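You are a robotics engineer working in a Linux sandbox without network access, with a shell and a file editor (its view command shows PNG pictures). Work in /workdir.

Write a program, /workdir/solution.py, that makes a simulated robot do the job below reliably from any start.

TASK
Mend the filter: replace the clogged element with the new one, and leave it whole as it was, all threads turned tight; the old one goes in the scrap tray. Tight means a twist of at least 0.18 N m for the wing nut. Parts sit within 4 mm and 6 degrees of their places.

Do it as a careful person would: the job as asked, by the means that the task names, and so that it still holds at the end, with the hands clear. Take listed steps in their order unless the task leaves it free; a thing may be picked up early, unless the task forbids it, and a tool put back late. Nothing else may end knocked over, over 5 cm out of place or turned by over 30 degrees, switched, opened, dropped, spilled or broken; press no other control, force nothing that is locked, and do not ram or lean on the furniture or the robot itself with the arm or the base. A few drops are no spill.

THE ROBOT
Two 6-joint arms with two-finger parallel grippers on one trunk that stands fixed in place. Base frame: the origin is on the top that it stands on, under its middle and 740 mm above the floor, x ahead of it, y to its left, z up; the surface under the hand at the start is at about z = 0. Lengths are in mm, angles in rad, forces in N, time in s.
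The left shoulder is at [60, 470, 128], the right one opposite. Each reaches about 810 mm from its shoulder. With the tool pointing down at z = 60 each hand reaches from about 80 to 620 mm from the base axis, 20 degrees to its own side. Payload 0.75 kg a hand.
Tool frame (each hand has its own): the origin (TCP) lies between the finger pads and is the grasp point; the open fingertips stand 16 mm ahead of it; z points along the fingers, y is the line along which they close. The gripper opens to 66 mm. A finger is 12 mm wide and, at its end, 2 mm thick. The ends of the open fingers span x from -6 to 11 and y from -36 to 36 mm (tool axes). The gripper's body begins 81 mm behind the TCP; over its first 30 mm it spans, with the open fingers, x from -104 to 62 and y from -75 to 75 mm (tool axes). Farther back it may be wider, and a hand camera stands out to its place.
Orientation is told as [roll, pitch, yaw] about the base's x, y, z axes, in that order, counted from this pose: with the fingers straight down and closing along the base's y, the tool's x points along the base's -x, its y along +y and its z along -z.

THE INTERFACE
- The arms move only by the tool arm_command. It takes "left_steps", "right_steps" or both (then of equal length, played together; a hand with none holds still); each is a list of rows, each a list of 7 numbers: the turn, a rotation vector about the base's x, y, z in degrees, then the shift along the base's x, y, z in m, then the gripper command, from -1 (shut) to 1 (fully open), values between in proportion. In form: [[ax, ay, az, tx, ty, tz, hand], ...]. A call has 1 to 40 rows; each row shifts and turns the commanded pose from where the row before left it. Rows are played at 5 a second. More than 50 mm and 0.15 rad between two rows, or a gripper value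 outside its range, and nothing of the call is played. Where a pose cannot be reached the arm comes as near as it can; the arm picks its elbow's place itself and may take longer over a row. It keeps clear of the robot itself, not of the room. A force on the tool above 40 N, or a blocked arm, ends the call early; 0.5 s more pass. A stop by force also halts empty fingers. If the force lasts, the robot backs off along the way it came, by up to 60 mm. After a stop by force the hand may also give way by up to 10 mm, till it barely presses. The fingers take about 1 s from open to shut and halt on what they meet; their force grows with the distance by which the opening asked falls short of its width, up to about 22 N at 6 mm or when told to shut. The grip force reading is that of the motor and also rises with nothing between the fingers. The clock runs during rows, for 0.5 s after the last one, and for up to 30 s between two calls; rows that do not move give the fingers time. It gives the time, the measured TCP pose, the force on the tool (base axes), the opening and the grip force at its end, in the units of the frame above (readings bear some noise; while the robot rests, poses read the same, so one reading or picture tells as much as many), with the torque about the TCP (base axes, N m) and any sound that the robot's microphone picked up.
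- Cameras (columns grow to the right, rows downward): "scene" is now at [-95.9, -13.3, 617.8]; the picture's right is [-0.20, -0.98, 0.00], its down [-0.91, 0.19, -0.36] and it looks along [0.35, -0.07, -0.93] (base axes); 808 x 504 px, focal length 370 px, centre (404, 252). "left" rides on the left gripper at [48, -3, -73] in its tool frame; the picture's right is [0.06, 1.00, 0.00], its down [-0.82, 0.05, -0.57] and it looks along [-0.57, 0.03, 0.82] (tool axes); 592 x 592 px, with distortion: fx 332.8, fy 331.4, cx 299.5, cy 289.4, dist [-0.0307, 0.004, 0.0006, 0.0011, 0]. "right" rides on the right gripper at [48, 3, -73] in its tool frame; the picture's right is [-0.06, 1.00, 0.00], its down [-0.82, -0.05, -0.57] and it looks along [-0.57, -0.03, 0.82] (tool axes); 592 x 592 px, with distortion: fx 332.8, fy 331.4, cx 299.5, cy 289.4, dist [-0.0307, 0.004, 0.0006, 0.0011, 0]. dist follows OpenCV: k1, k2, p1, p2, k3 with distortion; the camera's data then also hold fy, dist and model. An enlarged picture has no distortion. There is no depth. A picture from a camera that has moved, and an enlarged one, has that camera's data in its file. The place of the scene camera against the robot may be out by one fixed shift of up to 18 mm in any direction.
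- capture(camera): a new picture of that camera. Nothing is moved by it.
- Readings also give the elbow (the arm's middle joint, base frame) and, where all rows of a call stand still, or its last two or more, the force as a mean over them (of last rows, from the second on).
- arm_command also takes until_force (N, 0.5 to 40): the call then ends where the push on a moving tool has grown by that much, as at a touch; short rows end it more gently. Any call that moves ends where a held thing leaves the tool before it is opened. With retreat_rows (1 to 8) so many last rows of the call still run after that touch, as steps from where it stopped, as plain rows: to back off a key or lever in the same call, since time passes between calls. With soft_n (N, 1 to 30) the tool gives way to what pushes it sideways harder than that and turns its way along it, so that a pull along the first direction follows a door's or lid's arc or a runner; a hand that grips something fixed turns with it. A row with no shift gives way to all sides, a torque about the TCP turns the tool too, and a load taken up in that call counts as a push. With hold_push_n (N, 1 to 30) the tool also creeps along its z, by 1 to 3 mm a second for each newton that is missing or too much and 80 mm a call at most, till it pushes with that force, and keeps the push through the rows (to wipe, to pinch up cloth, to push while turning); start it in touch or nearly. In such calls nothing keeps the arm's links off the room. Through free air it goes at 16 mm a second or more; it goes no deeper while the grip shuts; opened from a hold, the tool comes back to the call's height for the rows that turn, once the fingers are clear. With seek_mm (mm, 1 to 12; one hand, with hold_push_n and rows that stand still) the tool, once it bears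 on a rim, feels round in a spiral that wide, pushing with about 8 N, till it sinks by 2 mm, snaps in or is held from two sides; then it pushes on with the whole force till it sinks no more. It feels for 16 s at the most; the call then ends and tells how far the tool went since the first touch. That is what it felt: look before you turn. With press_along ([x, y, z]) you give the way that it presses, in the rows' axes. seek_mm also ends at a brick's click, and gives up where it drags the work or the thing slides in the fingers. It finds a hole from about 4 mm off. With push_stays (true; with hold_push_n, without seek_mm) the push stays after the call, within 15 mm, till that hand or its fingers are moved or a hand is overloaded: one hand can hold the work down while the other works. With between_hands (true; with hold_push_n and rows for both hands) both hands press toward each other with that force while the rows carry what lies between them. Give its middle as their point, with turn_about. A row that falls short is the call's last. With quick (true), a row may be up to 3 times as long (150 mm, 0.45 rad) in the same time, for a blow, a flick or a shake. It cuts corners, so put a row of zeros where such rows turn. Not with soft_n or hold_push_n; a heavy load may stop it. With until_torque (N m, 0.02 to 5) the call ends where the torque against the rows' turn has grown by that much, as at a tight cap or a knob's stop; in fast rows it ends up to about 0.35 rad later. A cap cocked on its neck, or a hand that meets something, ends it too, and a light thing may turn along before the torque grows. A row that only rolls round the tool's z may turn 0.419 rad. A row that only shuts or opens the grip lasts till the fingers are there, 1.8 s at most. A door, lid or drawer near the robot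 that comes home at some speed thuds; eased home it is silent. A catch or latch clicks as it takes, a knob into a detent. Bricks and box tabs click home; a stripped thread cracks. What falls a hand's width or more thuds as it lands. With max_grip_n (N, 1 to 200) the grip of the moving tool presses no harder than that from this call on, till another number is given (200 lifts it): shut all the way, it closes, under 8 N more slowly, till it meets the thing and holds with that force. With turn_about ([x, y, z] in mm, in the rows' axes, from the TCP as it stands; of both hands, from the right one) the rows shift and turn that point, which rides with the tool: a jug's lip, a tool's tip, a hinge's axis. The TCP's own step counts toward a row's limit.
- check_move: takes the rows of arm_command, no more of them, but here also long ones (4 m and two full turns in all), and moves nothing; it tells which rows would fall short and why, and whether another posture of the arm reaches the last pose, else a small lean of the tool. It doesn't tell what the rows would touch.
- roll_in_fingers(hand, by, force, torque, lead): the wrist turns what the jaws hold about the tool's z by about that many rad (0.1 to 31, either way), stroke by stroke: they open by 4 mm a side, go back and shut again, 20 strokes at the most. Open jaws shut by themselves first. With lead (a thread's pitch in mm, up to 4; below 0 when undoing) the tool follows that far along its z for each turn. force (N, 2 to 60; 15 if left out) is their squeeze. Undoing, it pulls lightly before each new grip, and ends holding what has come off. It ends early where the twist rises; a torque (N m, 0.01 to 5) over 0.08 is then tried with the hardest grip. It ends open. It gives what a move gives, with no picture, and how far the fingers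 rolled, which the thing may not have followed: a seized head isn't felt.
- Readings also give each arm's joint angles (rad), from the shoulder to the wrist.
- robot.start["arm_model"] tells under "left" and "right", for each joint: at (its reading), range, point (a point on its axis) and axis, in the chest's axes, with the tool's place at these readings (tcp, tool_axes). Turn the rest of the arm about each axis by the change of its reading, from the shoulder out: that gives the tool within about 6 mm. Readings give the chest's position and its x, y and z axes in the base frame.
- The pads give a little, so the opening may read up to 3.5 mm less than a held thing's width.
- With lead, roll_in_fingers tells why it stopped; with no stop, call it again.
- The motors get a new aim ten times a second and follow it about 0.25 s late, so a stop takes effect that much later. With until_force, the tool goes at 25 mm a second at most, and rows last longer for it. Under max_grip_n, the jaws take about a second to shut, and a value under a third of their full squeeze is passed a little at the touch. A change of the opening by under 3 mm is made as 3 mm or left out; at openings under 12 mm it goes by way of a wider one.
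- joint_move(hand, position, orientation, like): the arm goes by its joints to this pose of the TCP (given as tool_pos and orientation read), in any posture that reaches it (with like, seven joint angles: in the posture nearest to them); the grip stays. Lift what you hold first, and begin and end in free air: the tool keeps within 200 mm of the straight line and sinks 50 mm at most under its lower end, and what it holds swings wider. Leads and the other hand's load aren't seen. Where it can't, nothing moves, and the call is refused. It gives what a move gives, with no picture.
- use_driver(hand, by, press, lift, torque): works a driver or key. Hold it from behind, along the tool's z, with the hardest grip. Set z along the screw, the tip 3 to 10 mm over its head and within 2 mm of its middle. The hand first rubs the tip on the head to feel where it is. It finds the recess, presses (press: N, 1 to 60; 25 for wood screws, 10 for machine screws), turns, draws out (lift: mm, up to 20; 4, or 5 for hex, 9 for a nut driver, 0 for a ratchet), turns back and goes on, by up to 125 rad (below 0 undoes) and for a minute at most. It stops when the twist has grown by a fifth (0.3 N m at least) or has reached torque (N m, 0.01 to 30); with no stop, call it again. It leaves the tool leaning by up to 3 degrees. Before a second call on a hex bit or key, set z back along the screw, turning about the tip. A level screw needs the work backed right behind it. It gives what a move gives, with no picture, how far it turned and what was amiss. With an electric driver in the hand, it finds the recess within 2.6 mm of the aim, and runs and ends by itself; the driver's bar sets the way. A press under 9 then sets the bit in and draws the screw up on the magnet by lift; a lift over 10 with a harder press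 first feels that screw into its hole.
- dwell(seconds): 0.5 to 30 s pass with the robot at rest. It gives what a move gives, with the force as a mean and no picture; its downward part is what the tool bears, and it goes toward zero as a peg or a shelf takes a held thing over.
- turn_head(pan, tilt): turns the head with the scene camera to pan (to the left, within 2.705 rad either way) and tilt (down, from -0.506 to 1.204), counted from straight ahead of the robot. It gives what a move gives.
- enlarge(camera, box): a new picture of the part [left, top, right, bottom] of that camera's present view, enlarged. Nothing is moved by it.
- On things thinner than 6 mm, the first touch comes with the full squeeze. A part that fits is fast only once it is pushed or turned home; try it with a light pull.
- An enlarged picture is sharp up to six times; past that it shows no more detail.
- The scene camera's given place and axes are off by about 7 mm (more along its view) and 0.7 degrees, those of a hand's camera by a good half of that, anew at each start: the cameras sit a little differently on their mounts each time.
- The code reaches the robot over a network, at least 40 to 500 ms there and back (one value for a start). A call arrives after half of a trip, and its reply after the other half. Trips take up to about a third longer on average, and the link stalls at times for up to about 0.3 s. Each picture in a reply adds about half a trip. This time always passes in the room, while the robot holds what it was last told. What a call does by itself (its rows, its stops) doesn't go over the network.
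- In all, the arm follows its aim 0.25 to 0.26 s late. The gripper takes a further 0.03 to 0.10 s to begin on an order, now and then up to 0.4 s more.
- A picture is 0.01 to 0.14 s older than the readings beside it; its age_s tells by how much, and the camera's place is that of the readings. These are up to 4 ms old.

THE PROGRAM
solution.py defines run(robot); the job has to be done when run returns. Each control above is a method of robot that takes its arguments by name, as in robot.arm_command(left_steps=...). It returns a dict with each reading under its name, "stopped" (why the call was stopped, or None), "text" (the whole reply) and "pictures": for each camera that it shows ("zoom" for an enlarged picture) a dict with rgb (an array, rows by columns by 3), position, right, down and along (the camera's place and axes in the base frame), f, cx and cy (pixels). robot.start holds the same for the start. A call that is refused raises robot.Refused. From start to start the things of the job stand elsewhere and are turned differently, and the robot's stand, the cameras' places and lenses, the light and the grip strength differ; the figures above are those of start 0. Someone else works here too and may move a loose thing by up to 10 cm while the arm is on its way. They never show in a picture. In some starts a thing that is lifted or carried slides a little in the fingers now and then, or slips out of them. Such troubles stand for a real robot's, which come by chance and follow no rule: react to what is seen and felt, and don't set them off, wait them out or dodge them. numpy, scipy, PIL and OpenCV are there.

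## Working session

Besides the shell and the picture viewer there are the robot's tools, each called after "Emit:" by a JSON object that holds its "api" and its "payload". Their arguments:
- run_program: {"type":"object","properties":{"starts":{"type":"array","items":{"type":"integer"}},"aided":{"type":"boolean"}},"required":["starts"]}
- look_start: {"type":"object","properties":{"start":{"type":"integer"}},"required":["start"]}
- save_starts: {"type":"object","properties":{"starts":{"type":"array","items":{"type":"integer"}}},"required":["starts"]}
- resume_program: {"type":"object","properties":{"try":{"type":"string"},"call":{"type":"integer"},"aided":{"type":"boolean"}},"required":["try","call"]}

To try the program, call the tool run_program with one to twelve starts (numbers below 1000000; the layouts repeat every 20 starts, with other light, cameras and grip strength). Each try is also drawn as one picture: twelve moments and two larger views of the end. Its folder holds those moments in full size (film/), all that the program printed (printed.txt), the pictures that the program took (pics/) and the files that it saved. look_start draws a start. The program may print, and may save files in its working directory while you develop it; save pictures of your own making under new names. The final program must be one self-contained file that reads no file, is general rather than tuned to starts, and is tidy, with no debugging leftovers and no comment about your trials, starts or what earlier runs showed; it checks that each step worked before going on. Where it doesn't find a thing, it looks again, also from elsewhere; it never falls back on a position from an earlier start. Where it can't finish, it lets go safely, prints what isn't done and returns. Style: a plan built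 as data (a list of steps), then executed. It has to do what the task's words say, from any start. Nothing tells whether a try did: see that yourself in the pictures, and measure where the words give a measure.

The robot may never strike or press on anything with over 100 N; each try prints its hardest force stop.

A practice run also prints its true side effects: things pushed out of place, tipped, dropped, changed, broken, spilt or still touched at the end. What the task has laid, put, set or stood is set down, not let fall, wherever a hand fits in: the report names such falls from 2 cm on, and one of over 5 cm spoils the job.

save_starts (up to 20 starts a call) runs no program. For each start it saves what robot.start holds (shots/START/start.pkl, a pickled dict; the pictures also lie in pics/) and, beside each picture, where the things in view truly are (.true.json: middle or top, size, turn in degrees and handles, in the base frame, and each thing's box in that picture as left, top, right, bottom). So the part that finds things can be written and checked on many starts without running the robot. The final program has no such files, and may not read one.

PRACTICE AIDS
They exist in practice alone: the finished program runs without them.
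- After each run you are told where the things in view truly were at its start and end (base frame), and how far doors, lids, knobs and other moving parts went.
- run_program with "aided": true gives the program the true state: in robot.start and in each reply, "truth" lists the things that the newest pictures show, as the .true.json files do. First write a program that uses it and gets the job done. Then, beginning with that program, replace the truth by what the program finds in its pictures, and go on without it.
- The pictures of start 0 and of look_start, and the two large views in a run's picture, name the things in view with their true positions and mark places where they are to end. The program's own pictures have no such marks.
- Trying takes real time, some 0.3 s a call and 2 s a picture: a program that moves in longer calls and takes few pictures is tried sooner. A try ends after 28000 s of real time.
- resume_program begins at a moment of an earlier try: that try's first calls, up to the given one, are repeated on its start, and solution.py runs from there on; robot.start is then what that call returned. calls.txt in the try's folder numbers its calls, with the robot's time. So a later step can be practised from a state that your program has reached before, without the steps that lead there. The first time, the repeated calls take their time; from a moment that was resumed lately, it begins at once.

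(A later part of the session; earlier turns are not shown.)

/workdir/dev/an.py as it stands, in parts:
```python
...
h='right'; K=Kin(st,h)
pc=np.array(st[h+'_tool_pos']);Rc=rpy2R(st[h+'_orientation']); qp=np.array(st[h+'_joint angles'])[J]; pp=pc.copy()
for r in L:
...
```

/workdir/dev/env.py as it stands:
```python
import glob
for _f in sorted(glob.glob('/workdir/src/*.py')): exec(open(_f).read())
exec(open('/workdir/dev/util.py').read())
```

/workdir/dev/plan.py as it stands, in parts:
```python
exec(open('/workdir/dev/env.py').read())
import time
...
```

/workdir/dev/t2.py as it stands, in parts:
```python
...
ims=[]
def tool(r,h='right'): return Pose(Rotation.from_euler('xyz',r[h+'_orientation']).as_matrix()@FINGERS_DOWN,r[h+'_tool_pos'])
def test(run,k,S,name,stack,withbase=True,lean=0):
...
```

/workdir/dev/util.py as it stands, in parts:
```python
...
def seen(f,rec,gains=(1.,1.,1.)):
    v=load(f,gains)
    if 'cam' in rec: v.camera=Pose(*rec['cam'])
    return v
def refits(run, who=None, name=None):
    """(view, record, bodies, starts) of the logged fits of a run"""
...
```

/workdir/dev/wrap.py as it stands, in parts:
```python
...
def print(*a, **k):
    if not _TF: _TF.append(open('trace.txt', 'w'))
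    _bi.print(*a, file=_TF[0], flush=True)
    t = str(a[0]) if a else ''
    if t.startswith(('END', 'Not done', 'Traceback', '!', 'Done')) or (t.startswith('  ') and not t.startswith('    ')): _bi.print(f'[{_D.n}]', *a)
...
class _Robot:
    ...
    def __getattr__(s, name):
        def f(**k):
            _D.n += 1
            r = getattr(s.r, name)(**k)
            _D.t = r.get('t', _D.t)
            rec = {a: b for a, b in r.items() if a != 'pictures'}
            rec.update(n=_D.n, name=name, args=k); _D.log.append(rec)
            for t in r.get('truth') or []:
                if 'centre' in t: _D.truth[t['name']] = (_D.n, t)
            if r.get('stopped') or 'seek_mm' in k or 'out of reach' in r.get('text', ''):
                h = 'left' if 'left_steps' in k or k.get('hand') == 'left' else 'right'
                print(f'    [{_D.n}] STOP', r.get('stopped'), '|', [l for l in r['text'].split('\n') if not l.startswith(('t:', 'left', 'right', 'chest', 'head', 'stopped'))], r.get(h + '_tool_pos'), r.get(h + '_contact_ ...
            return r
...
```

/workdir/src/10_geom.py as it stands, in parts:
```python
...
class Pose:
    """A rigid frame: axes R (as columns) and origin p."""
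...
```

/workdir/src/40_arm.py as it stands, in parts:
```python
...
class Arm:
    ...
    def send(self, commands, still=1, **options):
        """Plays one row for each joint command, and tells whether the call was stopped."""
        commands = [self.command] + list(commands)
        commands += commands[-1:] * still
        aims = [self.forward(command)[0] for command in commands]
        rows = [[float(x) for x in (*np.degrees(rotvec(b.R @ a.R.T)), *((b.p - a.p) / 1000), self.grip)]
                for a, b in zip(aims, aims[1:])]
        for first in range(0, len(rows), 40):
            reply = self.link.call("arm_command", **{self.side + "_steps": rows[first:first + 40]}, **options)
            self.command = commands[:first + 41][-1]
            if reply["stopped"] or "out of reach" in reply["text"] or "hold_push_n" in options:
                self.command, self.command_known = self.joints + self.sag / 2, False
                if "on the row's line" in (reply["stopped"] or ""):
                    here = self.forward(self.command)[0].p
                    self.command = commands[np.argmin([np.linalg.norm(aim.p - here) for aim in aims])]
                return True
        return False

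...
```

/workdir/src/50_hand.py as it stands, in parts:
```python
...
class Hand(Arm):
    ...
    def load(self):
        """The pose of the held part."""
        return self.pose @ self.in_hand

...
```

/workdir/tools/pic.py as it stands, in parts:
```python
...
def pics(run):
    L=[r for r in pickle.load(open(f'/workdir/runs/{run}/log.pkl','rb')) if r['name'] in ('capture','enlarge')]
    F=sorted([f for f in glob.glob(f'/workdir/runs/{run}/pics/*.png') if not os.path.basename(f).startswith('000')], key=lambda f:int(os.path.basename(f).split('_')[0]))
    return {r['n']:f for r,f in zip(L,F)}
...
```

View /tmp/m.png

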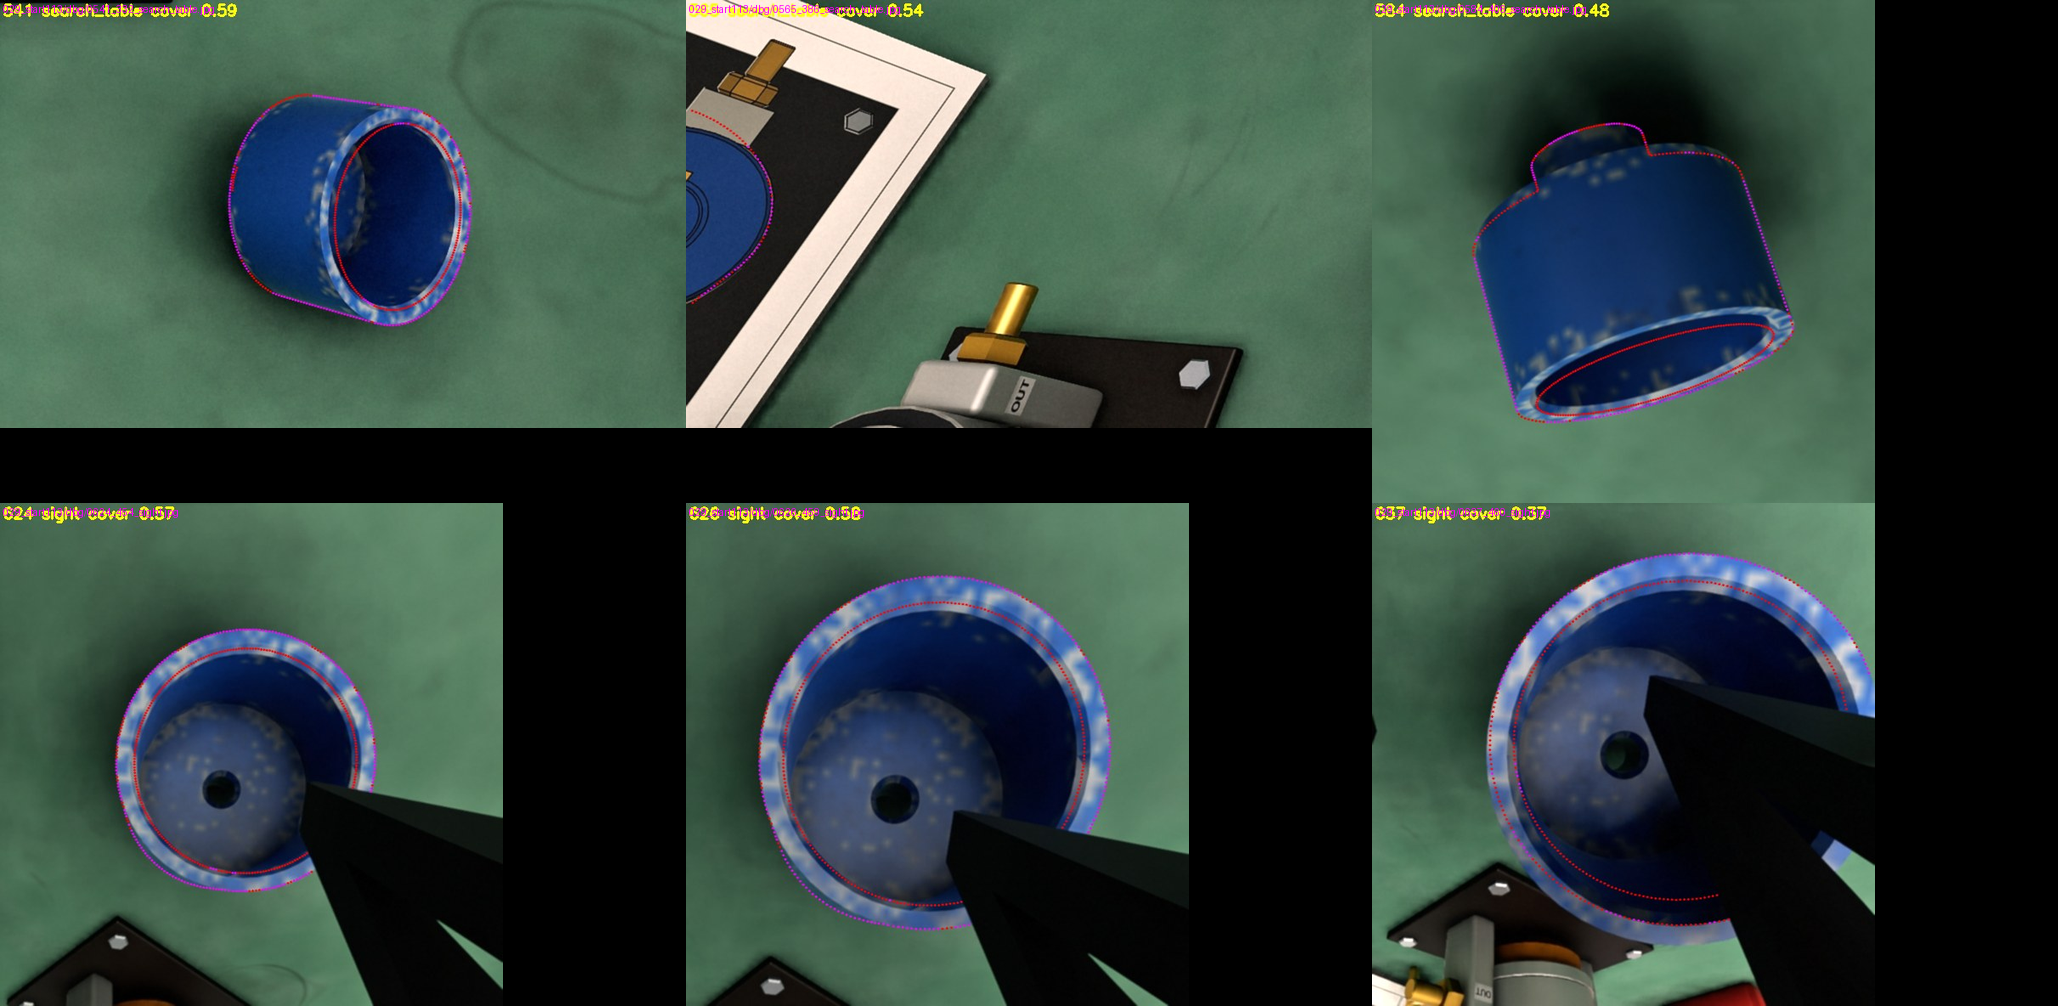

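```bash
cd /workdir && cat > /tmp/k9.py <<'E'
exec(open('/workdir/dev/env.py').read())
import re,collections
C=collections.Counter(); EV=[]
for d in sorted(glob.glob('/workdir/runs/0[12]*')):
    if not os.path.exists(d+'/log.pkl'): continue
    try: L=pickle.load(open(d+'/log.pkl','rb'))
    except Exception: continue
    for r in L:
        t=r.get('text','')
        if r.get('name')=='arm_command' and 'out of reach' in t:
            line=[l for l in t.split('\n') if 'out of reach' in l][0]
            C[re.sub(r'[-\d.]+','#',line)[:260]]+=1
            side='left' if 'left_steps' in r['args'] else 'right'
            EV.append((os.path.basename(d),r['n'],side,r[side+'_tool_pos'],r[side+'_orientation'],r[side+'_joint angles'],line))
for k,v in C.most_common(): print(v,k)
pickle.dump(EV,open('/tmp/ev.pkl','wb'))
print(len(EV))
E
python3 /tmp/k9.py
```

```text
66 left hand out of reach, approached as far as the arm can: row # (row #: the arm would meet the robot's body; short by # mm and # rad)
22 right hand out of reach, approached as far as the arm can: row # (row #: the arm would meet the robot's body; short by # mm and # rad)
4 right hand out of reach, approached as far as the arm can: row # (row #: joint # at its end (# is at the shoulder); short by # mm and # rad)
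3 left hand out of reach, approached as far as the arm can: row # (row #: joint # at its end (# is at the shoulder); short by # mm and # rad)
3 right hand out of reach, approached as far as the arm can: row # (row #: the arm can't take that pose from this posture; short by # mm and # rad)
1 right hand out of reach, approached as far as the arm can: row # (row #: the arm is stretched; short by # mm and # rad)
99
```

```bash
cd /workdir && cat > /tmp/k10.py <<'E'
exec(open('/workdir/dev/env.py').read())
V=[];seen=set()
for d in sorted(glob.glob('/workdir/runs/02[2-9]_start*')):
    run=os.path.basename(d)
    if not os.path.exists(d+'/fits.pkl'): continue
    F=pickle.load(open(d+'/fits.pkl','rb'))
    best={}
    for f in F:
        if f['name']=='cover' and f['who'] in('sight','search_table') and f['share']>best.get(f['n'],{'share':0.47})['share']: best[f['n']]=f
    best={n:f for n,f in best.items() if Pose(*f['pose']).tilt>60 and np.hypot(*f['pose'][1][:2])<420}
    if not best: continue
    for v,r,B,st in refits(run,['sight','search_table'],'cover'):
        if r['n'] in best and r['share']==best[r['n']]['share']:
            key=(run,tuple((v.camera.p/15).round()),tuple((v.camera.z*5).round()),tuple((r['pose'][1]/25).round()))
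            if key in seen: continue
            seen.add(key); B[r['own']]=(B[r['own']][0],Pose(*r['pose']))
            V.append((run,r['n'],r['who'],r['share'],v.rgb.clip(0,255).astype(np.uint8),{k:x for k,x in v.__dict__.items() if k not in('rgb','camera')},(v.camera.R,v.camera.p),r))
print(len(V)); pickle.dump(V,open('/tmp/coverviews.pkl','wb'))
for x in V: print(x[:3],round(x[3],2),round(Pose(*x[7]['pose']).tilt),end=' | ')
E
python3 /tmp/k10.py
```

```text
104
('022_start13', 245, 'search_table') 0.59 90 | ('022_start13', 251, 'search_table') 0.52 89 | ('022_start13', 265, 'search_table') 0.73 91 | ('022_start14', 180, 'search_table') 0.79 179 | ('022_start2', 262, 'search_table') 0.51 136 | ('022_start2', 276, 'search_table') 0.55 136 | ('022_start2', 288, 'search_table') 0.59 137 | ('022_start2', 310, 'search_table') 0.48 138 | ('022_start2', 315, 'search_table') 0.51 140 | ('022_start2', 326, 'search_table') 0.62 137 | ('022_start6', 196, 'search_table') 0.7 89 | ('022_start6', 202, 'search_table') 0.69 89 | ('022_start6', 213, 'search_table') 0.72 90 | ('027_start77', 346, 'search_table') 0.77 179 | ('027_start77', 348, 'sight') 0.49 177 | ('027_start77', 350, 'sight') 0.58 179 | ('027_start77', 354, 'sight') 0.56 179 | ('027_start77', 368, 'sight') 0.65 91 | ('027_start77', 370, 'sight') 0.52 92 | ('027_start77', 379, 'sight') 0.6 90 | ('029_start100', 239, 'search_table') 0.63 138 | ('029_start100', 246, 'search_table') 0.62 138 | ('029_start100', 252, 'search_table') 0.56 139 | ('029_start100', 258, 'search_table') 0.61 139 | ('029_start100', 283, 'search_table') 0.5 138 | ('029_start100', 289, 'search_table') 0.53 137 | ('029_start100', 561, 'sight') 0.63 140 | ('029_start100', 563, 'sight') 0.56 141 | ('029_start100', 614, 'search_table') 0.58 135 | ('029_start100',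 625, 'search_table') 0.48 137 | ('029_start100', 637, 'search_table') 0.49 138 | ('029_start100', 724, 'search_table') 0.53 137 | ('029_start100', 788, 'search_table') 0.62 135 | ('029_start100', 799, 'search_table') 0.49 138 | ('029_start100', 845, 'sight') 0.6 140 | ('029_start100', 866, 'sight') 0.64 91 | ('029_start100', 868, 'sight') 0.52 93 | ('029_start100', 878, 'sight') 0.48 91 | ('029_start100', 880, 'sight') 0.7 91 | ('029_start100', 897, 'search_table') 0.77 91 | ('029_start100', 903, 'search_table') 0.74 91 | ('029_start100', 910, 'search_table') 0.77 91 | ('029_start100', 921, 'search_table') 0.69 91 | ('029_start100', 926, 'search_table') 0.61 91 | ('029_start100', 962, 'search_table') 0.5 92 | ('029_start100', 971, 'search_table') 0.59 92 | ('029_start100', 974, 'sight') 0.67 91 | ('029_start100', 976, 'sight') 0.54 93 | ('029_start100', 999, 'search_table') 0.74 92 | ('029_start100', 1017, 'search_table') 0.69 91 | ('029_start100', 1049, 'search_table') 0.49 135 | ('029_start100', 1060, 'search_table') 0.53 92 | ('029_start100', 1073, 'sight') 0.68 91 | ('029_start100', 1075, 'sight') 0.5 93 | ('029_start100', 1084, 'sight') 0.49 90 | ('029_start105', 670, 'search_table') 0.54 136 | ('029_start105', 678, 'search_table') 0.53 136 | ('029_start105', 686, 'search_table') 0.52 136 | ('029_start105', 696, 'search_table') 0.71 139 | ('029_start105', 708, 'search_table') 0.58 137 | ('029_start105', 713, 'search_table') 0.59 138 | ('029_start105', 747, 'search_table') 0.51 140 | ('029_start105', 1018, 'sight') 0.62 140 | ('029_start105', 1020, 'sight') 0.61 140 | ('029_start105', 1027, 'sight') 0.55 140 | ('029_start111', 177, 'search_table') 0.76 179 | ('029_start111', 402, 'sight') 0.64 146 | ('029_start111', 404, 'sight') 0.73 179 | ('029_start111', 406, 'sight')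 0.63 147 | ('029_start111', 408, 'sight') 0.72 179 | ('029_start111', 416, 'sight') 0.58 178 | ('029_start111', 418, 'sight') 0.58 178 | ('029_start111', 425, 'sight') 0.58 178 | ('029_start111', 445, 'search_table') 0.77 90 | ('029_start111', 447, 'sight') 0.87 95 | ('029_start111', 449, 'sight') 0.79 94 | ('029_start111', 460, 'sight') 0.81 89 | ('029_start111', 475, 'sight') 0.74 94 | ('029_start111', 477, 'sight') 0.61 91 | ('029_start111', 479, 'sight') 0.57 91 | ('029_start111', 488, 'sight') 0.53 90 | ('029_start111', 492, 'sight') 0.65 91 | ('029_start111', 494, 'sight') 0.55 91 | ('029_start111', 507, 'sight') 0.55 91 | ('029_start113', 295, 'search_table') 0.72 139 | ('029_start113', 302, 'search_table') 0.76 139 | ('029_start113', 508, 'sight') 0.65 141 | ('029_start113', 510, 'sight') 0.64 140 | ('029_start113', 520, 'sight') 0.59 140 | ('029_start113', 541, 'search_table') 0.59 138 | ('029_start113', 548, 'search_table') 0.6 138 | ('029_start113', 556, 'search_table') 0.58 138 | ('029_start113', 564, 'search_table') 0.55 138 | ('029_start113', 584, 'search_table') 0.48 137 | ('029_start113', 590, 'search_table') 0.49 135 | ('029_start113', 624, 'sight') 0.57 140 | ('029_start113', 626, 'sight') 0.58 140 | ('029_start113', 686, 'search_table') 0.49 137 | ('029_start113', 913, 'sight') 0.57 140 | ('029_start113', 1015, 'sight') 0.74 141 | ('029_start113', 1017, 'sight') 0.59 141 | ('029_start113', 1028, 'sight') 0.48 138 | ('029_start119', 181, 'search_table') 0.71 179 | ('029_start119', 187, 'search_table') 0.75 179 | 
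```

```bash
cd /workdir && ls && wc -l src/*.py && cat mk.sh && diff -r src /tmp/src_bak9 && echo same
```

```text
dev
mk.sh
pics
runs
shots
solution.py
src
start0
tools
   84 src/10_geom.py
  107 src/20_shapes.py
  316 src/30_vision.py
  218 src/40_arm.py
  176 src/50_hand.py
  409 src/60_bench.py
  461 src/70_job.py
   43 src/90_main.py
 1814 total
#!/bin/sh
# mk.sh            -> final program;  mk.sh dev [extra.py] -> with the logging wrapper
cd /workdir
if [ "$1" = dev ]; then cat src/*.py dev/wrap.py $2 > solution.py; else cat src/*.py > solution.py; fi
python3 -c "import ast;ast.parse(open('solution.py').read())" && wc -l solution.py
same
```

```bash
cd /workdir && cat src/10_geom.py src/20_shapes.py
```

```text
import copy
from collections import namedtuple
from contextlib import suppress
from dataclasses import dataclass, field, replace
from functools import cached_property, lru_cache, partial

import cv2
import numpy as np
from scipy.ndimage import gaussian_filter1d, maximum_filter1d
from scipy.spatial import ConvexHull
from scipy.spatial.transform import Rotation

UP = np.array([0.0, 0.0, 1.0])
LEVEL = np.array([1.0, 1.0, 0.0])
FINGERS_DOWN = np.diag([-1.0, 1.0, -1.0])


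# ---------------------------------------------------------------- geometry

def rot(vector):
    return Rotation.from_rotvec(vector).as_matrix()


def rotvec(matrix):
    return Rotation.from_matrix(matrix).as_rotvec()


def unit(vector):
    return np.asarray(vector, float) / np.linalg.norm(vector)


def apart(a, b):
    """The distance between places as seen from above."""
    return np.linalg.norm(np.subtract(a, b)[..., :2], axis=-1)


def wrap(angle, period=2 * np.pi):
    return (angle + period / 2) % period - period / 2


def swing(a, b):
    """The smallest turn that lays direction a on direction b."""
    axis = np.cross(a, b)
    size = np.linalg.norm(axis)
    return rot(axis / size * np.arctan2(size, np.dot(a, b))) if size > 1e-9 else np.eye(3)


class Pose:
    """A rigid frame: axes R (as columns) and origin p."""

    def __init__(self, R=np.eye(3), p=(0, 0, 0)):
        self.R, self.p = np.array(R, float), np.array(p, float)

    def __matmul__(self, other):
        return Pose(self.R @ other.R, self.R @ other.p + self.p)

    def __call__(self, points):
        return np.asarray(points, float) @ self.R.T + self.p

    @property
    def inv(self):
        return Pose(self.R.T, -self.R.T @ self.p)

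    @property
    def z(self):
        return self.R[:, 2]

    @property
    def tilt(self):
        return np.degrees(np.arccos(np.clip(self.R[2, 2], -1, 1)))

    @property
    def yaw(self):
        return np.arctan2(-self.R[0, 1], self.R[1, 1])

    def shifted(self, shift):
        return Pose(self.R, self.p + shift)

    def turned(self, turn, about):
        return Pose(turn @ self.R, turn @ (self.p - about) + about)


def standing(place, yaw=0.0):
    return Pose(rot(UP * yaw), place)


# ---------------------------------------------------------------- shapes (mm; each stands on its own origin)

@dataclass(eq=False)
class Solid:
    """The convex hull of some points, in one colour.

    weight tells how far its outline is trusted; a round face with facing 1 or -1 shows only from above or below.
    """
    points: np.ndarray
    colour: str = ""
    weight: float = 1.0
    facing: int = 0

    @cached_property
    def planes(self):
        return np.unique(ConvexHull(self.points, qhull_options="QJ").equations.round(3), axis=0)

    def distance(self, points):
        """How far points are outside of it, at the least."""
        return (points @ self.planes[:, :3].T + self.planes[:, 3]).max(axis=-1)


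def room_among(solids, points):
    return np.min([solid.distance(points) for solid in solids], axis=0)


def lathe(*profile, sides=48, at=(0, 0)):
    angles = np.arange(sides) * 2 * np.pi / sides
    return np.array([[at[0] + r * np.cos(a), at[1] + r * np.sin(a), z] for r, z in profile for a in angles])


def block(xs, ys, zs):
    return np.array([[x, y, z] for x in xs for y in ys for z in zs], float)


def base_shape():
    solids = [Solid(block((-54.4, 54.4), (-74, 74), (0, PLATE_TOP)), "dark")]
    solids += [Solid(lathe((5.3, 10.5), sides=6, at=(x, y)), "light", 2) for x in (-43.4, 43.4) for y in (-63, 63)]
    for side in (-1, 1):
        port = Pose([[1, 0, 0], [0, 0, side], [0, -side, 0]], (0, 0, 53.7))
        solids += [Solid(port(lathe((4.8, 63), (4.8, 81.8), sides=24)), "yellow", 2),
                   Solid(port(lathe((8.5, 56), (8.5, 63), sides=6)), "yellow", 0),
                   Solid(block((-13.2, 13.2), (38 * side, 54.3 * side), (6, 65.9)), "light", 0.3)]
    return solids + [Solid(lathe((40.5, 30), (40.5, 75)), "light", 0), Solid(lathe((38, 77)), "dark", 0.3),
                     Solid(lathe((BOWL_RADIUS, 77), (BOWL_RADIUS, BOWL_RIM)), "light", 0.1)]


def stud_shape(foot):
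    return [Solid(lathe((5, foot), (4.5, STUD_TOP), sides=16), "stud", 0)] if foot < STUD_TOP else []


def bores(radius, height, colour="bore"):
    return [Solid(lathe((radius, z), sides=24), colour, facing=facing) for z, facing in ((0, -1), (height, 1))]


def nut_shape():
    wing = ((6, 2), (6, 12), (13.5, 23.5), (20, 23.5), (21.8, 20.4), (19.1, 8.5))
    wings = [Solid(np.array([[x, side * y, z] for x in (-2.1, 2.1) for y, z in wing]), "brass") for side in (-1, 1)]
    return wings + [Solid(lathe((9, 0), (9, 12.2)), "brass")] + bores(4.3, 12.2)


def cover_shape():
    return [Solid(lathe((39, 0), (39, 45.8), (17, 52)), "paint"), Solid(lathe((16.5, 52), (16.5, 67)), "paint"),
            Solid(lathe((5.6, 68), sides=24), "black", 2, facing=1), Solid(lathe((33.5, 0)), "bore", 0.5, facing=-1)]


def spring_shape(coil_weight=0):
    lower, upper = lathe((14, 0), (14, 1.2)), lathe((14, 14.8), (14, 16))
    return [Solid(lower, "steel"), Solid(upper, "steel"), Solid(lathe((12.2, 1.5), (12.2, 14.5)), "coil", coil_weight),
            Solid(lower, "steel", facing=-1), Solid(upper, "steel", facing=1)] + bores(6.2, 16)


def element_shape(wall, cap, bore):
    return [Solid(lathe((27.5, 0), (27.5, 66)), wall), Solid(lathe((27.5, 0), (27.5, 1)), cap, facing=-1),
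            Solid(lathe((27.5, 65), (27.5, 66)), cap, facing=1)] + bores(6.8, 66, bore)


def finger_shape(opening):
    """The two fingers, in the tool's frame."""
    return [Solid(np.vstack([block((-2.5, 7.5), side * (opening / 2 + np.array([0, 2])), [16]),
                             block((-25.5, 15), side * (opening / 2 + np.array([8.4, 23])), [-25])]), "black")
            for side in (-1, 1)]


def placed(solids, pose, weight=1.0):
    return [replace(solid, points=pose(solid.points), weight=solid.weight * weight) for solid in solids]


def all_points(solids):
    return np.vstack([solid.points for solid in solids])


STUD_TOP, BOWL_RIM, BOWL_RADIUS, PLATE_TOP, TRAY_FLOOR = 158.0, 82.5, 32.5, 6.6, 4.0
BASE = base_shape()
TRAY = [Solid(np.vstack([block((-66, 66), (-71, 71), [0]), block((-70, 70), (-75, 75), [30])]), "red")]
TRAY_WALLS = [block(xs, ys, (0, 30)) for side in (-1, 1)
              for xs, ys in (((63 * side, 70 * side), (-75, 75)), ((-70, 70), (68 * side, 75 * side)))]
FILTER_ENVELOPES = [BASE[0].points, block((-14, 14), (-82, 82), (0, 66)), lathe((41, 0), (41, 77), sides=12),
                    lathe((15, 0), (15, STUD_TOP), sides=8)]
LEAFLET = [Solid(np.vstack([block((-96, -94), (-210, 210), [0]), block((54, 56), (-210, 210), [259])]), "paper")]
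LEAFLET_FRAME = np.vstack([LEAFLET[0].points, block([96], (-210, 210), [0])])
BEHIND_LEAFLET = Solid(np.vstack([LEAFLET[0].points, block([700], (-210, 210), (0, 259))]))
MAST = np.vstack([lathe((30, 0), sides=8), lathe((30, 570), sides=8, at=(-120, 0))])
MAST_FOOT = [Solid(lathe((62, 0), (62, 15), sides=16), "light")]
ARM_FOOT = lathe((80, 0), (60, 190), sides=12)
```

```bash
cd /workdir && cat src/30_vision.py
```

```text
# ---------------------------------------------------------------- pictures

TABLE_GREEN = np.array([80.0, 117.0, 91.0])
PLAIN_COLOURS = ("cream", "steel", "brown")
FAIR_SHARE, GOOD_SHARE, SURE_SHARE = 0.45, 0.55, 0.72


def ramp(value, low, high):
    return np.clip((value - low) / (high - low), 0, 1)


def shade(rgb, colour):
    """How much white-balanced pixels look like a colour, from 0 to 1."""
    r, g, b = np.moveaxis(rgb + 5.0, -1, 0)
    top = np.maximum(np.maximum(r, g), b)
    greyness = np.minimum(np.minimum(r, g), b) / top
    if colour == "green":
        return ramp(g / r, 1.12, 1.32) * ramp(g / b, 1.0, 1.14) * ramp(g, 18, 34)
    if colour == "blue":
        return ramp(b / r, 1.2, 1.55) * ramp(b / g, 0.95, 1.15) * ramp(b, 20, 40)
    if colour in ("yellow", "cream"):
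        return ramp(g / b, 1.4, 1.8) * ramp(r / g, 0.85, 1.0) * ramp(r / g, 2.1, 1.7) * ramp(r, 25, 50)
    if colour == "brass":
        return ramp(g / b, 1.2, 1.55) * ramp(r / g, 0.76, 0.9) * ramp(r / g, 2.1, 1.7) * ramp(r, 8, 16)
    if colour == "bore":
        return ramp(top, 110, 55)
    if colour == "brown":
        return ramp(r / g, 1.02, 1.12) * ramp(r / g, 1.8, 1.5) * ramp(g / b, 2.1, 1.7) * ramp(r, 14, 26) * ramp(r, 150, 110)
    if colour == "grime":
        return ramp(r / g, 1.0, 1.12) * ramp(r / g, 2.7, 2.2) * ramp(g / b, 3.0, 2.3) * ramp(top, 160, 120)
    if colour == "red":
        return ramp(r / g, 1.7, 2.3) * ramp(g / b, 1.7, 1.3) * ramp(r, 30, 60)
    if colour == "light":
        return ramp(greyness, 0.7, 0.84) * ramp(top, 65, 115)
    if colour == "paper":
        return ramp(greyness, 0.68, 0.8) * ramp(top, 128, 162)
    if colour == "steel":
        return ramp(greyness, 0.72, 0.85) * ramp(top, 45, 75)
    if colour == "coil":
        return ramp(greyness, 0.72, 0.85)
    if colour == "dark":
        return ramp(top, 120, 85) * (1 - shade(rgb, "green")) * (1 - shade(rgb, "blue")) * (1 - shade(rgb, "yellow"))
    if colour == "black":
        return ramp(top, 55, 32)
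    if colour == "paint":
        return np.maximum(ramp(b / r, 1.1, 1.45) * ramp(b / g, 0.95, 1.12) * ramp(b, 14, 28), 0.3 * shade(rgb, "light"))
    raise ValueError(colour)


def white_balance(rgb, last_gains):
    """Gains that give the table its usual green; the last ones if too little of it shows."""
    pixels = cv2.blur(rgb, (5, 5))[::4, ::4].reshape(-1, 3).astype(float)
    r, g, b = pixels.T
    table = pixels[(g > 1.18 * r) & (g > 1.03 * b) & (g > 45)]
    if len(table) < 0.04 * len(pixels):
        return np.array(last_gains)
    lit = table[table[:, 1] >= np.percentile(table[:, 1], 30)]
    return TABLE_GREEN / np.median(lit, axis=0)


class View:
    """A picture with its camera."""

    def __init__(self, picture, gains=(1.0, 1.0, 1.0)):
        rgb = np.asarray(picture["rgb"])
        self.f = picture["f"]
        self.centre = np.array([picture["cx"], picture["cy"]]) - 0.5
        if picture.get("dist") is not None:
            lens = np.array([[self.f, 0, self.centre[0]], [0, picture["fy"], self.centre[1]], [0, 0, 1]])
            ideal = lens.copy()
            ideal[1, 1] = self.f
            rgb = cv2.undistort(rgb, lens, np.array(picture["dist"], float), None, ideal)
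        self.gains = white_balance(rgb, gains)
        self.rgb = (cv2.GaussianBlur(rgb.astype(np.float32), (0, 0), 0.7) * self.gains).astype(np.float32)
        self.size = np.array(rgb.shape[1::-1])
        axes = np.array([picture["right"], picture["down"], picture["along"]]).T
        self.camera = Pose(Rotation.from_matrix(axes).as_matrix(), picture["position"])

    def taken_from(self, camera):
        view = copy.copy(self)
        view.camera = camera
        return view

    def project(self, points):
        local = self.camera.inv(points)
        return self.centre + self.f * local[..., :2] / np.maximum(local[..., 2:], 5.0)

    def rays(self, pixels):
        flat = (np.asarray(pixels, float) - self.centre) / self.f
        return np.concatenate([flat, np.ones_like(flat[..., :1])], axis=-1) @ self.camera.R.T

    def at_height(self, pixels, z):
        rays = self.rays(pixels)
        return self.camera.p + rays * (z - self.camera.p[2]) / rays[..., 2:]

    def shows(self, pixels, margin=0):
        return np.all((pixels >= margin) & (pixels <= self.size - 1 - margin), axis=-1)

    def sample(self, pixels):
        pixels = pixels.astype(np.float32)
        return cv2.remap(self.rgb, pixels[..., 0], pixels[..., 1], cv2.INTER_LINEAR, borderMode=cv2.BORDER_REPLICATE)


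# ---------------------------------------------------------------- fitting shapes to pictures

def paint(view, bodies):
    """Draws bodies, given as (solids, pose), far to near. Returns the picture of solid numbers and the outlines."""
    drawn = []
    for number, (solids, pose) in enumerate(bodies):
        for solid in solids:
            world = pose(solid.points)
            a, b, c = world[:3]
            if view.camera.inv(world)[:, 2].min() < 8 or solid.facing * np.cross(b - a, c - b) @ (view.camera.p - a) < 0:
                continue
            pixels = view.project(world)
            hull = cv2.convexHull(pixels.astype(np.float32), returnPoints=False)[:, 0]
            drawn.append((number, solid, hull, pixels[hull]))
    labels = np.full(view.size[::-1], -1, np.int32)
    for label, (_, _, _, outline) in enumerate(drawn):
        cv2.fillConvexPoly(labels, np.round(np.clip(outline, -8000, 8000) * 8).astype(np.int32), label, shift=3)
    return labels, drawn


def outline_points(view, bodies, own, spacing=3.0):
    """Points on the visible colour borders of body number own: places on it, outward normals, colours."""
    labels, drawn = paint(view, bodies)
    colours = np.array([solid.colour for _, solid, _, _ in drawn] + [""])
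    found = []
    for label, (number, solid, hull, outline) in enumerate(drawn):
        if number != own or not solid.weight:
            continue
        sides = np.roll(outline, -1, axis=0) - outline
        lengths = np.linalg.norm(sides, axis=1) + 1e-9
        ends = np.cumsum(lengths)
        marks = np.arange(spacing / 2, ends[-1], max(spacing, ends[-1] / 250))
        side = np.searchsorted(ends, marks)
        share = (1 - (ends[side] - marks) / lengths[side])[:, None]
        places = solid.points[hull[side]] * (1 - share) + solid.points[np.roll(hull, -1)[side]] * share
        normals = sides[side, ::-1] * [1, -1] / lengths[side, None]
        pixels = view.project(bodies[own][1](places))
        keep = view.shows(pixels, 6)
        places, normals, pixels = places[keep], normals[keep], pixels[keep]
        inner, outer = (labels[tuple(np.round(pixels + k * normals).astype(int).T[::-1])] for k in (-1.5, 3.5))
        keep = (inner == label) & (outer < label) & (colours[outer] != solid.colour)
        if keep.any():
            found.append((solid, places[keep], normals[keep]))
    return found


def find_borders(view, pixels, normals, colour, reach):
    """Along each normal, the offset in pixels at which the colour ends, and how clearly it does."""
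    steps = np.arange(-reach - 4, reach + 5)
    profile = view.sample(pixels[:, None] + steps[:, None] * normals[:, None])
    member = shade(profile, colour)
    middle = np.arange(4, len(steps) - 4)
    drop = sum(member[:, middle - k] - member[:, middle + k] for k in (1, 2, 3)) / 3
    change = np.linalg.norm(profile[:, middle - 1] - profile[:, middle + 1], axis=2)
    if reach <= 6 and colour in PLAIN_COLOURS:
        contrast = change / (np.linalg.norm(profile[:, middle - 1], axis=2) + 30)
        drop = np.maximum(drop, 0.6 * member[:, middle - 2] * ramp(contrast, 0.03, 0.2))
    change /= change.max(axis=1, keepdims=True) + 1e-6
    best = np.argmax(drop * (0.7 + 0.3 * change) - 0.25 * (steps[middle] / reach) ** 2, axis=1)
    rows = np.arange(len(pixels))
    window = profile[rows[:, None], best[:, None] + np.arange(1, 8)]
    contrast = window[:, 0] - window[:, -1]
    inside = np.einsum("nkc,nc->nk", window - window[:, -1:], contrast) / (np.sum(contrast ** 2, 1)[:, None] + 1e-6)
    return steps[middle][best] + np.clip(inside.sum(axis=1) - 3.5, -2, 2), drop[rows, best]


def fit(view, bodies, own, slack, pivot=(0, 0, 0), reaches=(18, 13, 9, 6, 4, 3, 3)):
    """Moves body number own onto its borders in the picture.

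    slack: how far it may be off, as (shift x, y, z in mm, turn x, y, z in degrees) about the pivot on it.
    Returns its pose and the share of its outline that the picture bears out.
    """
    bodies = list(bodies)
    solids, first = bodies[own]
    pose, share = first, 0.0
    stiffness = 1 / (np.array(slack, float) * np.repeat([1, np.pi / 180], 3)) ** 2
    for reach in reaches:
        bodies[own] = (solids, pose)
        groups = outline_points(view, bodies, own)
        if sum(len(places) for _, places, _ in groups) < 12:
            return pose, 0.0
        columns = []
        for solid, places, normals in groups:
            pixels = view.project(pose(places))
            offset, clear = find_borders(view, pixels, normals, solid.colour, reach)
            columns.append((places, normals, pixels + offset[:, None] * normals,
                            ramp(clear, 0.2, 0.5), np.full(len(places), solid.weight)))
        places, normals, targets, clear, weight = map(np.concatenate, zip(*columns))
        for _ in range(4):
            world, centre = pose(places), pose(pivot)
            local = view.camera.inv(world)
            miss = np.sum((targets - view.project(world)) * normals, axis=1)
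            pull = np.column_stack([normals, -np.sum(normals * local[:, :2], axis=1) / local[:, 2]])
            pull = (pull * view.f / local[:, 2:]) @ view.camera.R.T
            jacobian = np.hstack([pull, np.cross(world - centre, pull)])
            trust = 0.3 * weight * clear / (1 + (miss / (reach / 4)) ** 2) / max(1.0, reach / 4) ** 2
            moved = np.r_[centre - first(pivot), rotvec(pose.R @ first.R.T)]
            step = np.linalg.solve((jacobian.T * trust) @ jacobian + np.diag(stiffness),
                                   (jacobian.T * trust) @ miss - stiffness * moved)
            pose = pose.turned(rot(step[3:]), centre).shifted(step[:3])
        share = np.sum(weight * clear * (np.abs(miss) < 1.5)) / np.sum(weight)
    return pose, share


def sweep(view, bodies, own, radius):
    """Slides a body's outline over the picture. Returns the best shift in pixels and its score from 0 to 1."""
    groups = outline_points(view, bodies, own, spacing=6.0)
    if not groups:
        return np.zeros(2), 0.0
    scale, span = 2, int(radius / 2) + 1
    small = cv2.GaussianBlur(cv2.resize(view.rgb, None, fx=1 / scale, fy=1 / scale, interpolation=cv2.INTER_AREA), (0, 0), 0.6)
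    border, maps = span + 3, {}
    score, total = np.zeros((2 * span + 1, 2 * span + 1), np.float32), 0.0
    for solid, places, normals in groups:
        if solid.colour not in maps:
            maps[solid.colour] = np.pad(cv2.GaussianBlur(shade(small, solid.colour), (0, 0), 1.0), border)
        pixels = view.project(bodies[own][1](places)) / scale
        for sign in (1, -1):
            for u, v in np.round(pixels - sign * 2 * normals).astype(int) + border:
                score += sign * solid.weight * maps[solid.colour][v - span:v + span + 1, u - span:u + span + 1]
        total += solid.weight * len(places)
    v, u = np.unravel_index(np.argmax(score), score.shape)
    return scale * np.array([u - span, v - span], float), score[v, u] / total


def best_of(finds, enough=np.inf):
    """Of (pose, share) pairs, the first with share enough, else the best."""
    best = (None, 0.0)
    for found in finds:
        if found[1] >= best[1]:
            best = found
        if best[1] > enough:
            break
    return best


def locate(view, bodies, own, starts, doubt, slack, pivot):
    """Looks for body number own within doubt mm of each start pose. Returns the best pose and its share."""
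    bodies, found = list(bodies), []
    solids = bodies[own][0]
    for start in starts:
        bodies[own] = (solids, start)
        radius = doubt * view.f / max(view.camera.inv(start(pivot))[2], 40)
        shift, score = sweep(view, bodies, own, min(radius, 200))
        centre = view.project(start(pivot))
        turned = start.turned(swing(view.rays(centre), view.rays(centre + shift)), view.camera.p)
        found.append((score, Pose(start.R, turned(pivot) - start.R @ pivot)))
    fits = []
    for _, pose in sorted(found, key=lambda entry: -entry[0])[:3]:
        bodies[own] = (solids, pose)
        fits.append(fit(view, bodies, own, slack, pivot))
    return best_of(fits)


def coils_shown(view, pose):
    """How clearly the side of a spring at a pose is striped by its coils, from 0 to 1."""
    x, y, _ = pose.inv(view.camera.p)
    angles, heights = np.meshgrid(np.arctan2(y, x) + np.linspace(-0.4, 0.4, 9), np.linspace(2, 14, 48))
    side = np.dstack([12 * np.cos(angles), 12 * np.sin(angles), heights])
    light = np.log(view.sample(view.project(pose(side))).sum(axis=2).mean(axis=1) + 30)
    return ramp(np.median(np.abs(light - gaussian_filter1d(light, 5))), 0.1, 0.22)


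def covered(view, bodies, margin):
    """Where the picture shows one of the bodies, or is within a margin of pixels of it."""
    return cv2.dilate((paint(view, bodies)[0] >= 0).astype(np.uint8), np.ones((2 * margin + 1,) * 2)) > 0


def patches(view, colour, left_out):
    """The middle and the area of each patch of a colour."""
    mask = ((shade(view.rgb, colour) > 0.5) & ~left_out).astype(np.uint8)
    mask = cv2.morphologyEx(mask, cv2.MORPH_CLOSE, np.ones((3, 3)))
    outlines = cv2.findContours(mask, cv2.RETR_EXTERNAL, cv2.CHAIN_APPROX_SIMPLE)[0]
    moments = [cv2.moments(cv2.convexHull(outline)) for outline in outlines]
    return [(np.array([m["m10"], m["m01"]]) / m["m00"], m["m00"]) for m in moments if m["m00"] > 20]


def picture_area(view, points):
    return cv2.contourArea(cv2.convexHull(view.project(points).astype(np.float32)))


def open_share(view, bodies, own):
    """How much of body number own the picture shows."""
    labels, drawn = paint(view, bodies)
    solids, pose = bodies[own]
    shown = np.isin(labels, [label for label, entry in enumerate(drawn) if entry[0] == own])
    return shown.sum() / picture_area(view, pose(all_points(solids)))


def likely_places(view, shape, colour, known):
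    """Places on the table where a patch of the colour that is no known body has about the size of the shape."""
    points, found = all_points(shape), []
    green = cv2.erode((shade(view.rgb, "green") > 0.5).astype(np.uint8), np.ones((7, 7)))
    if not green.any():
        return []
    table, middle = cv2.convexHull(cv2.findNonZero(green)), (points.min(axis=0) + points.max(axis=0)) / 2
    for pixel, area in patches(view, colour, covered(view, known, 3)):
        place = view.at_height(pixel, middle[2]) - middle
        if view.rays(pixel)[2] < -0.2 and cv2.pointPolygonTest(table, view.project(place).tolist(), False) > 0:
            ratio = area / picture_area(view, points + place)
            if 0.15 < ratio < 2.2:
                found.append((abs(np.log(ratio / 0.85)), place))
    return [place for _, place in sorted(found, key=lambda entry: entry[0])]


def box_around(view, points, margin, least):
    """A box of the picture's own proportions that holds the points and a margin in pixels."""
    pixels = np.clip(view.project(points), 0, view.size)
    low, high = pixels.min(axis=0) - margin, pixels.max(axis=0) + margin
    size = view.size * np.clip(((high - low) / view.size).max(), least, 0.98)
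    corner = np.clip((low + high - size) / 2, 0, view.size - size)
    return [int(x) for x in np.r_[corner, corner + size]]
```

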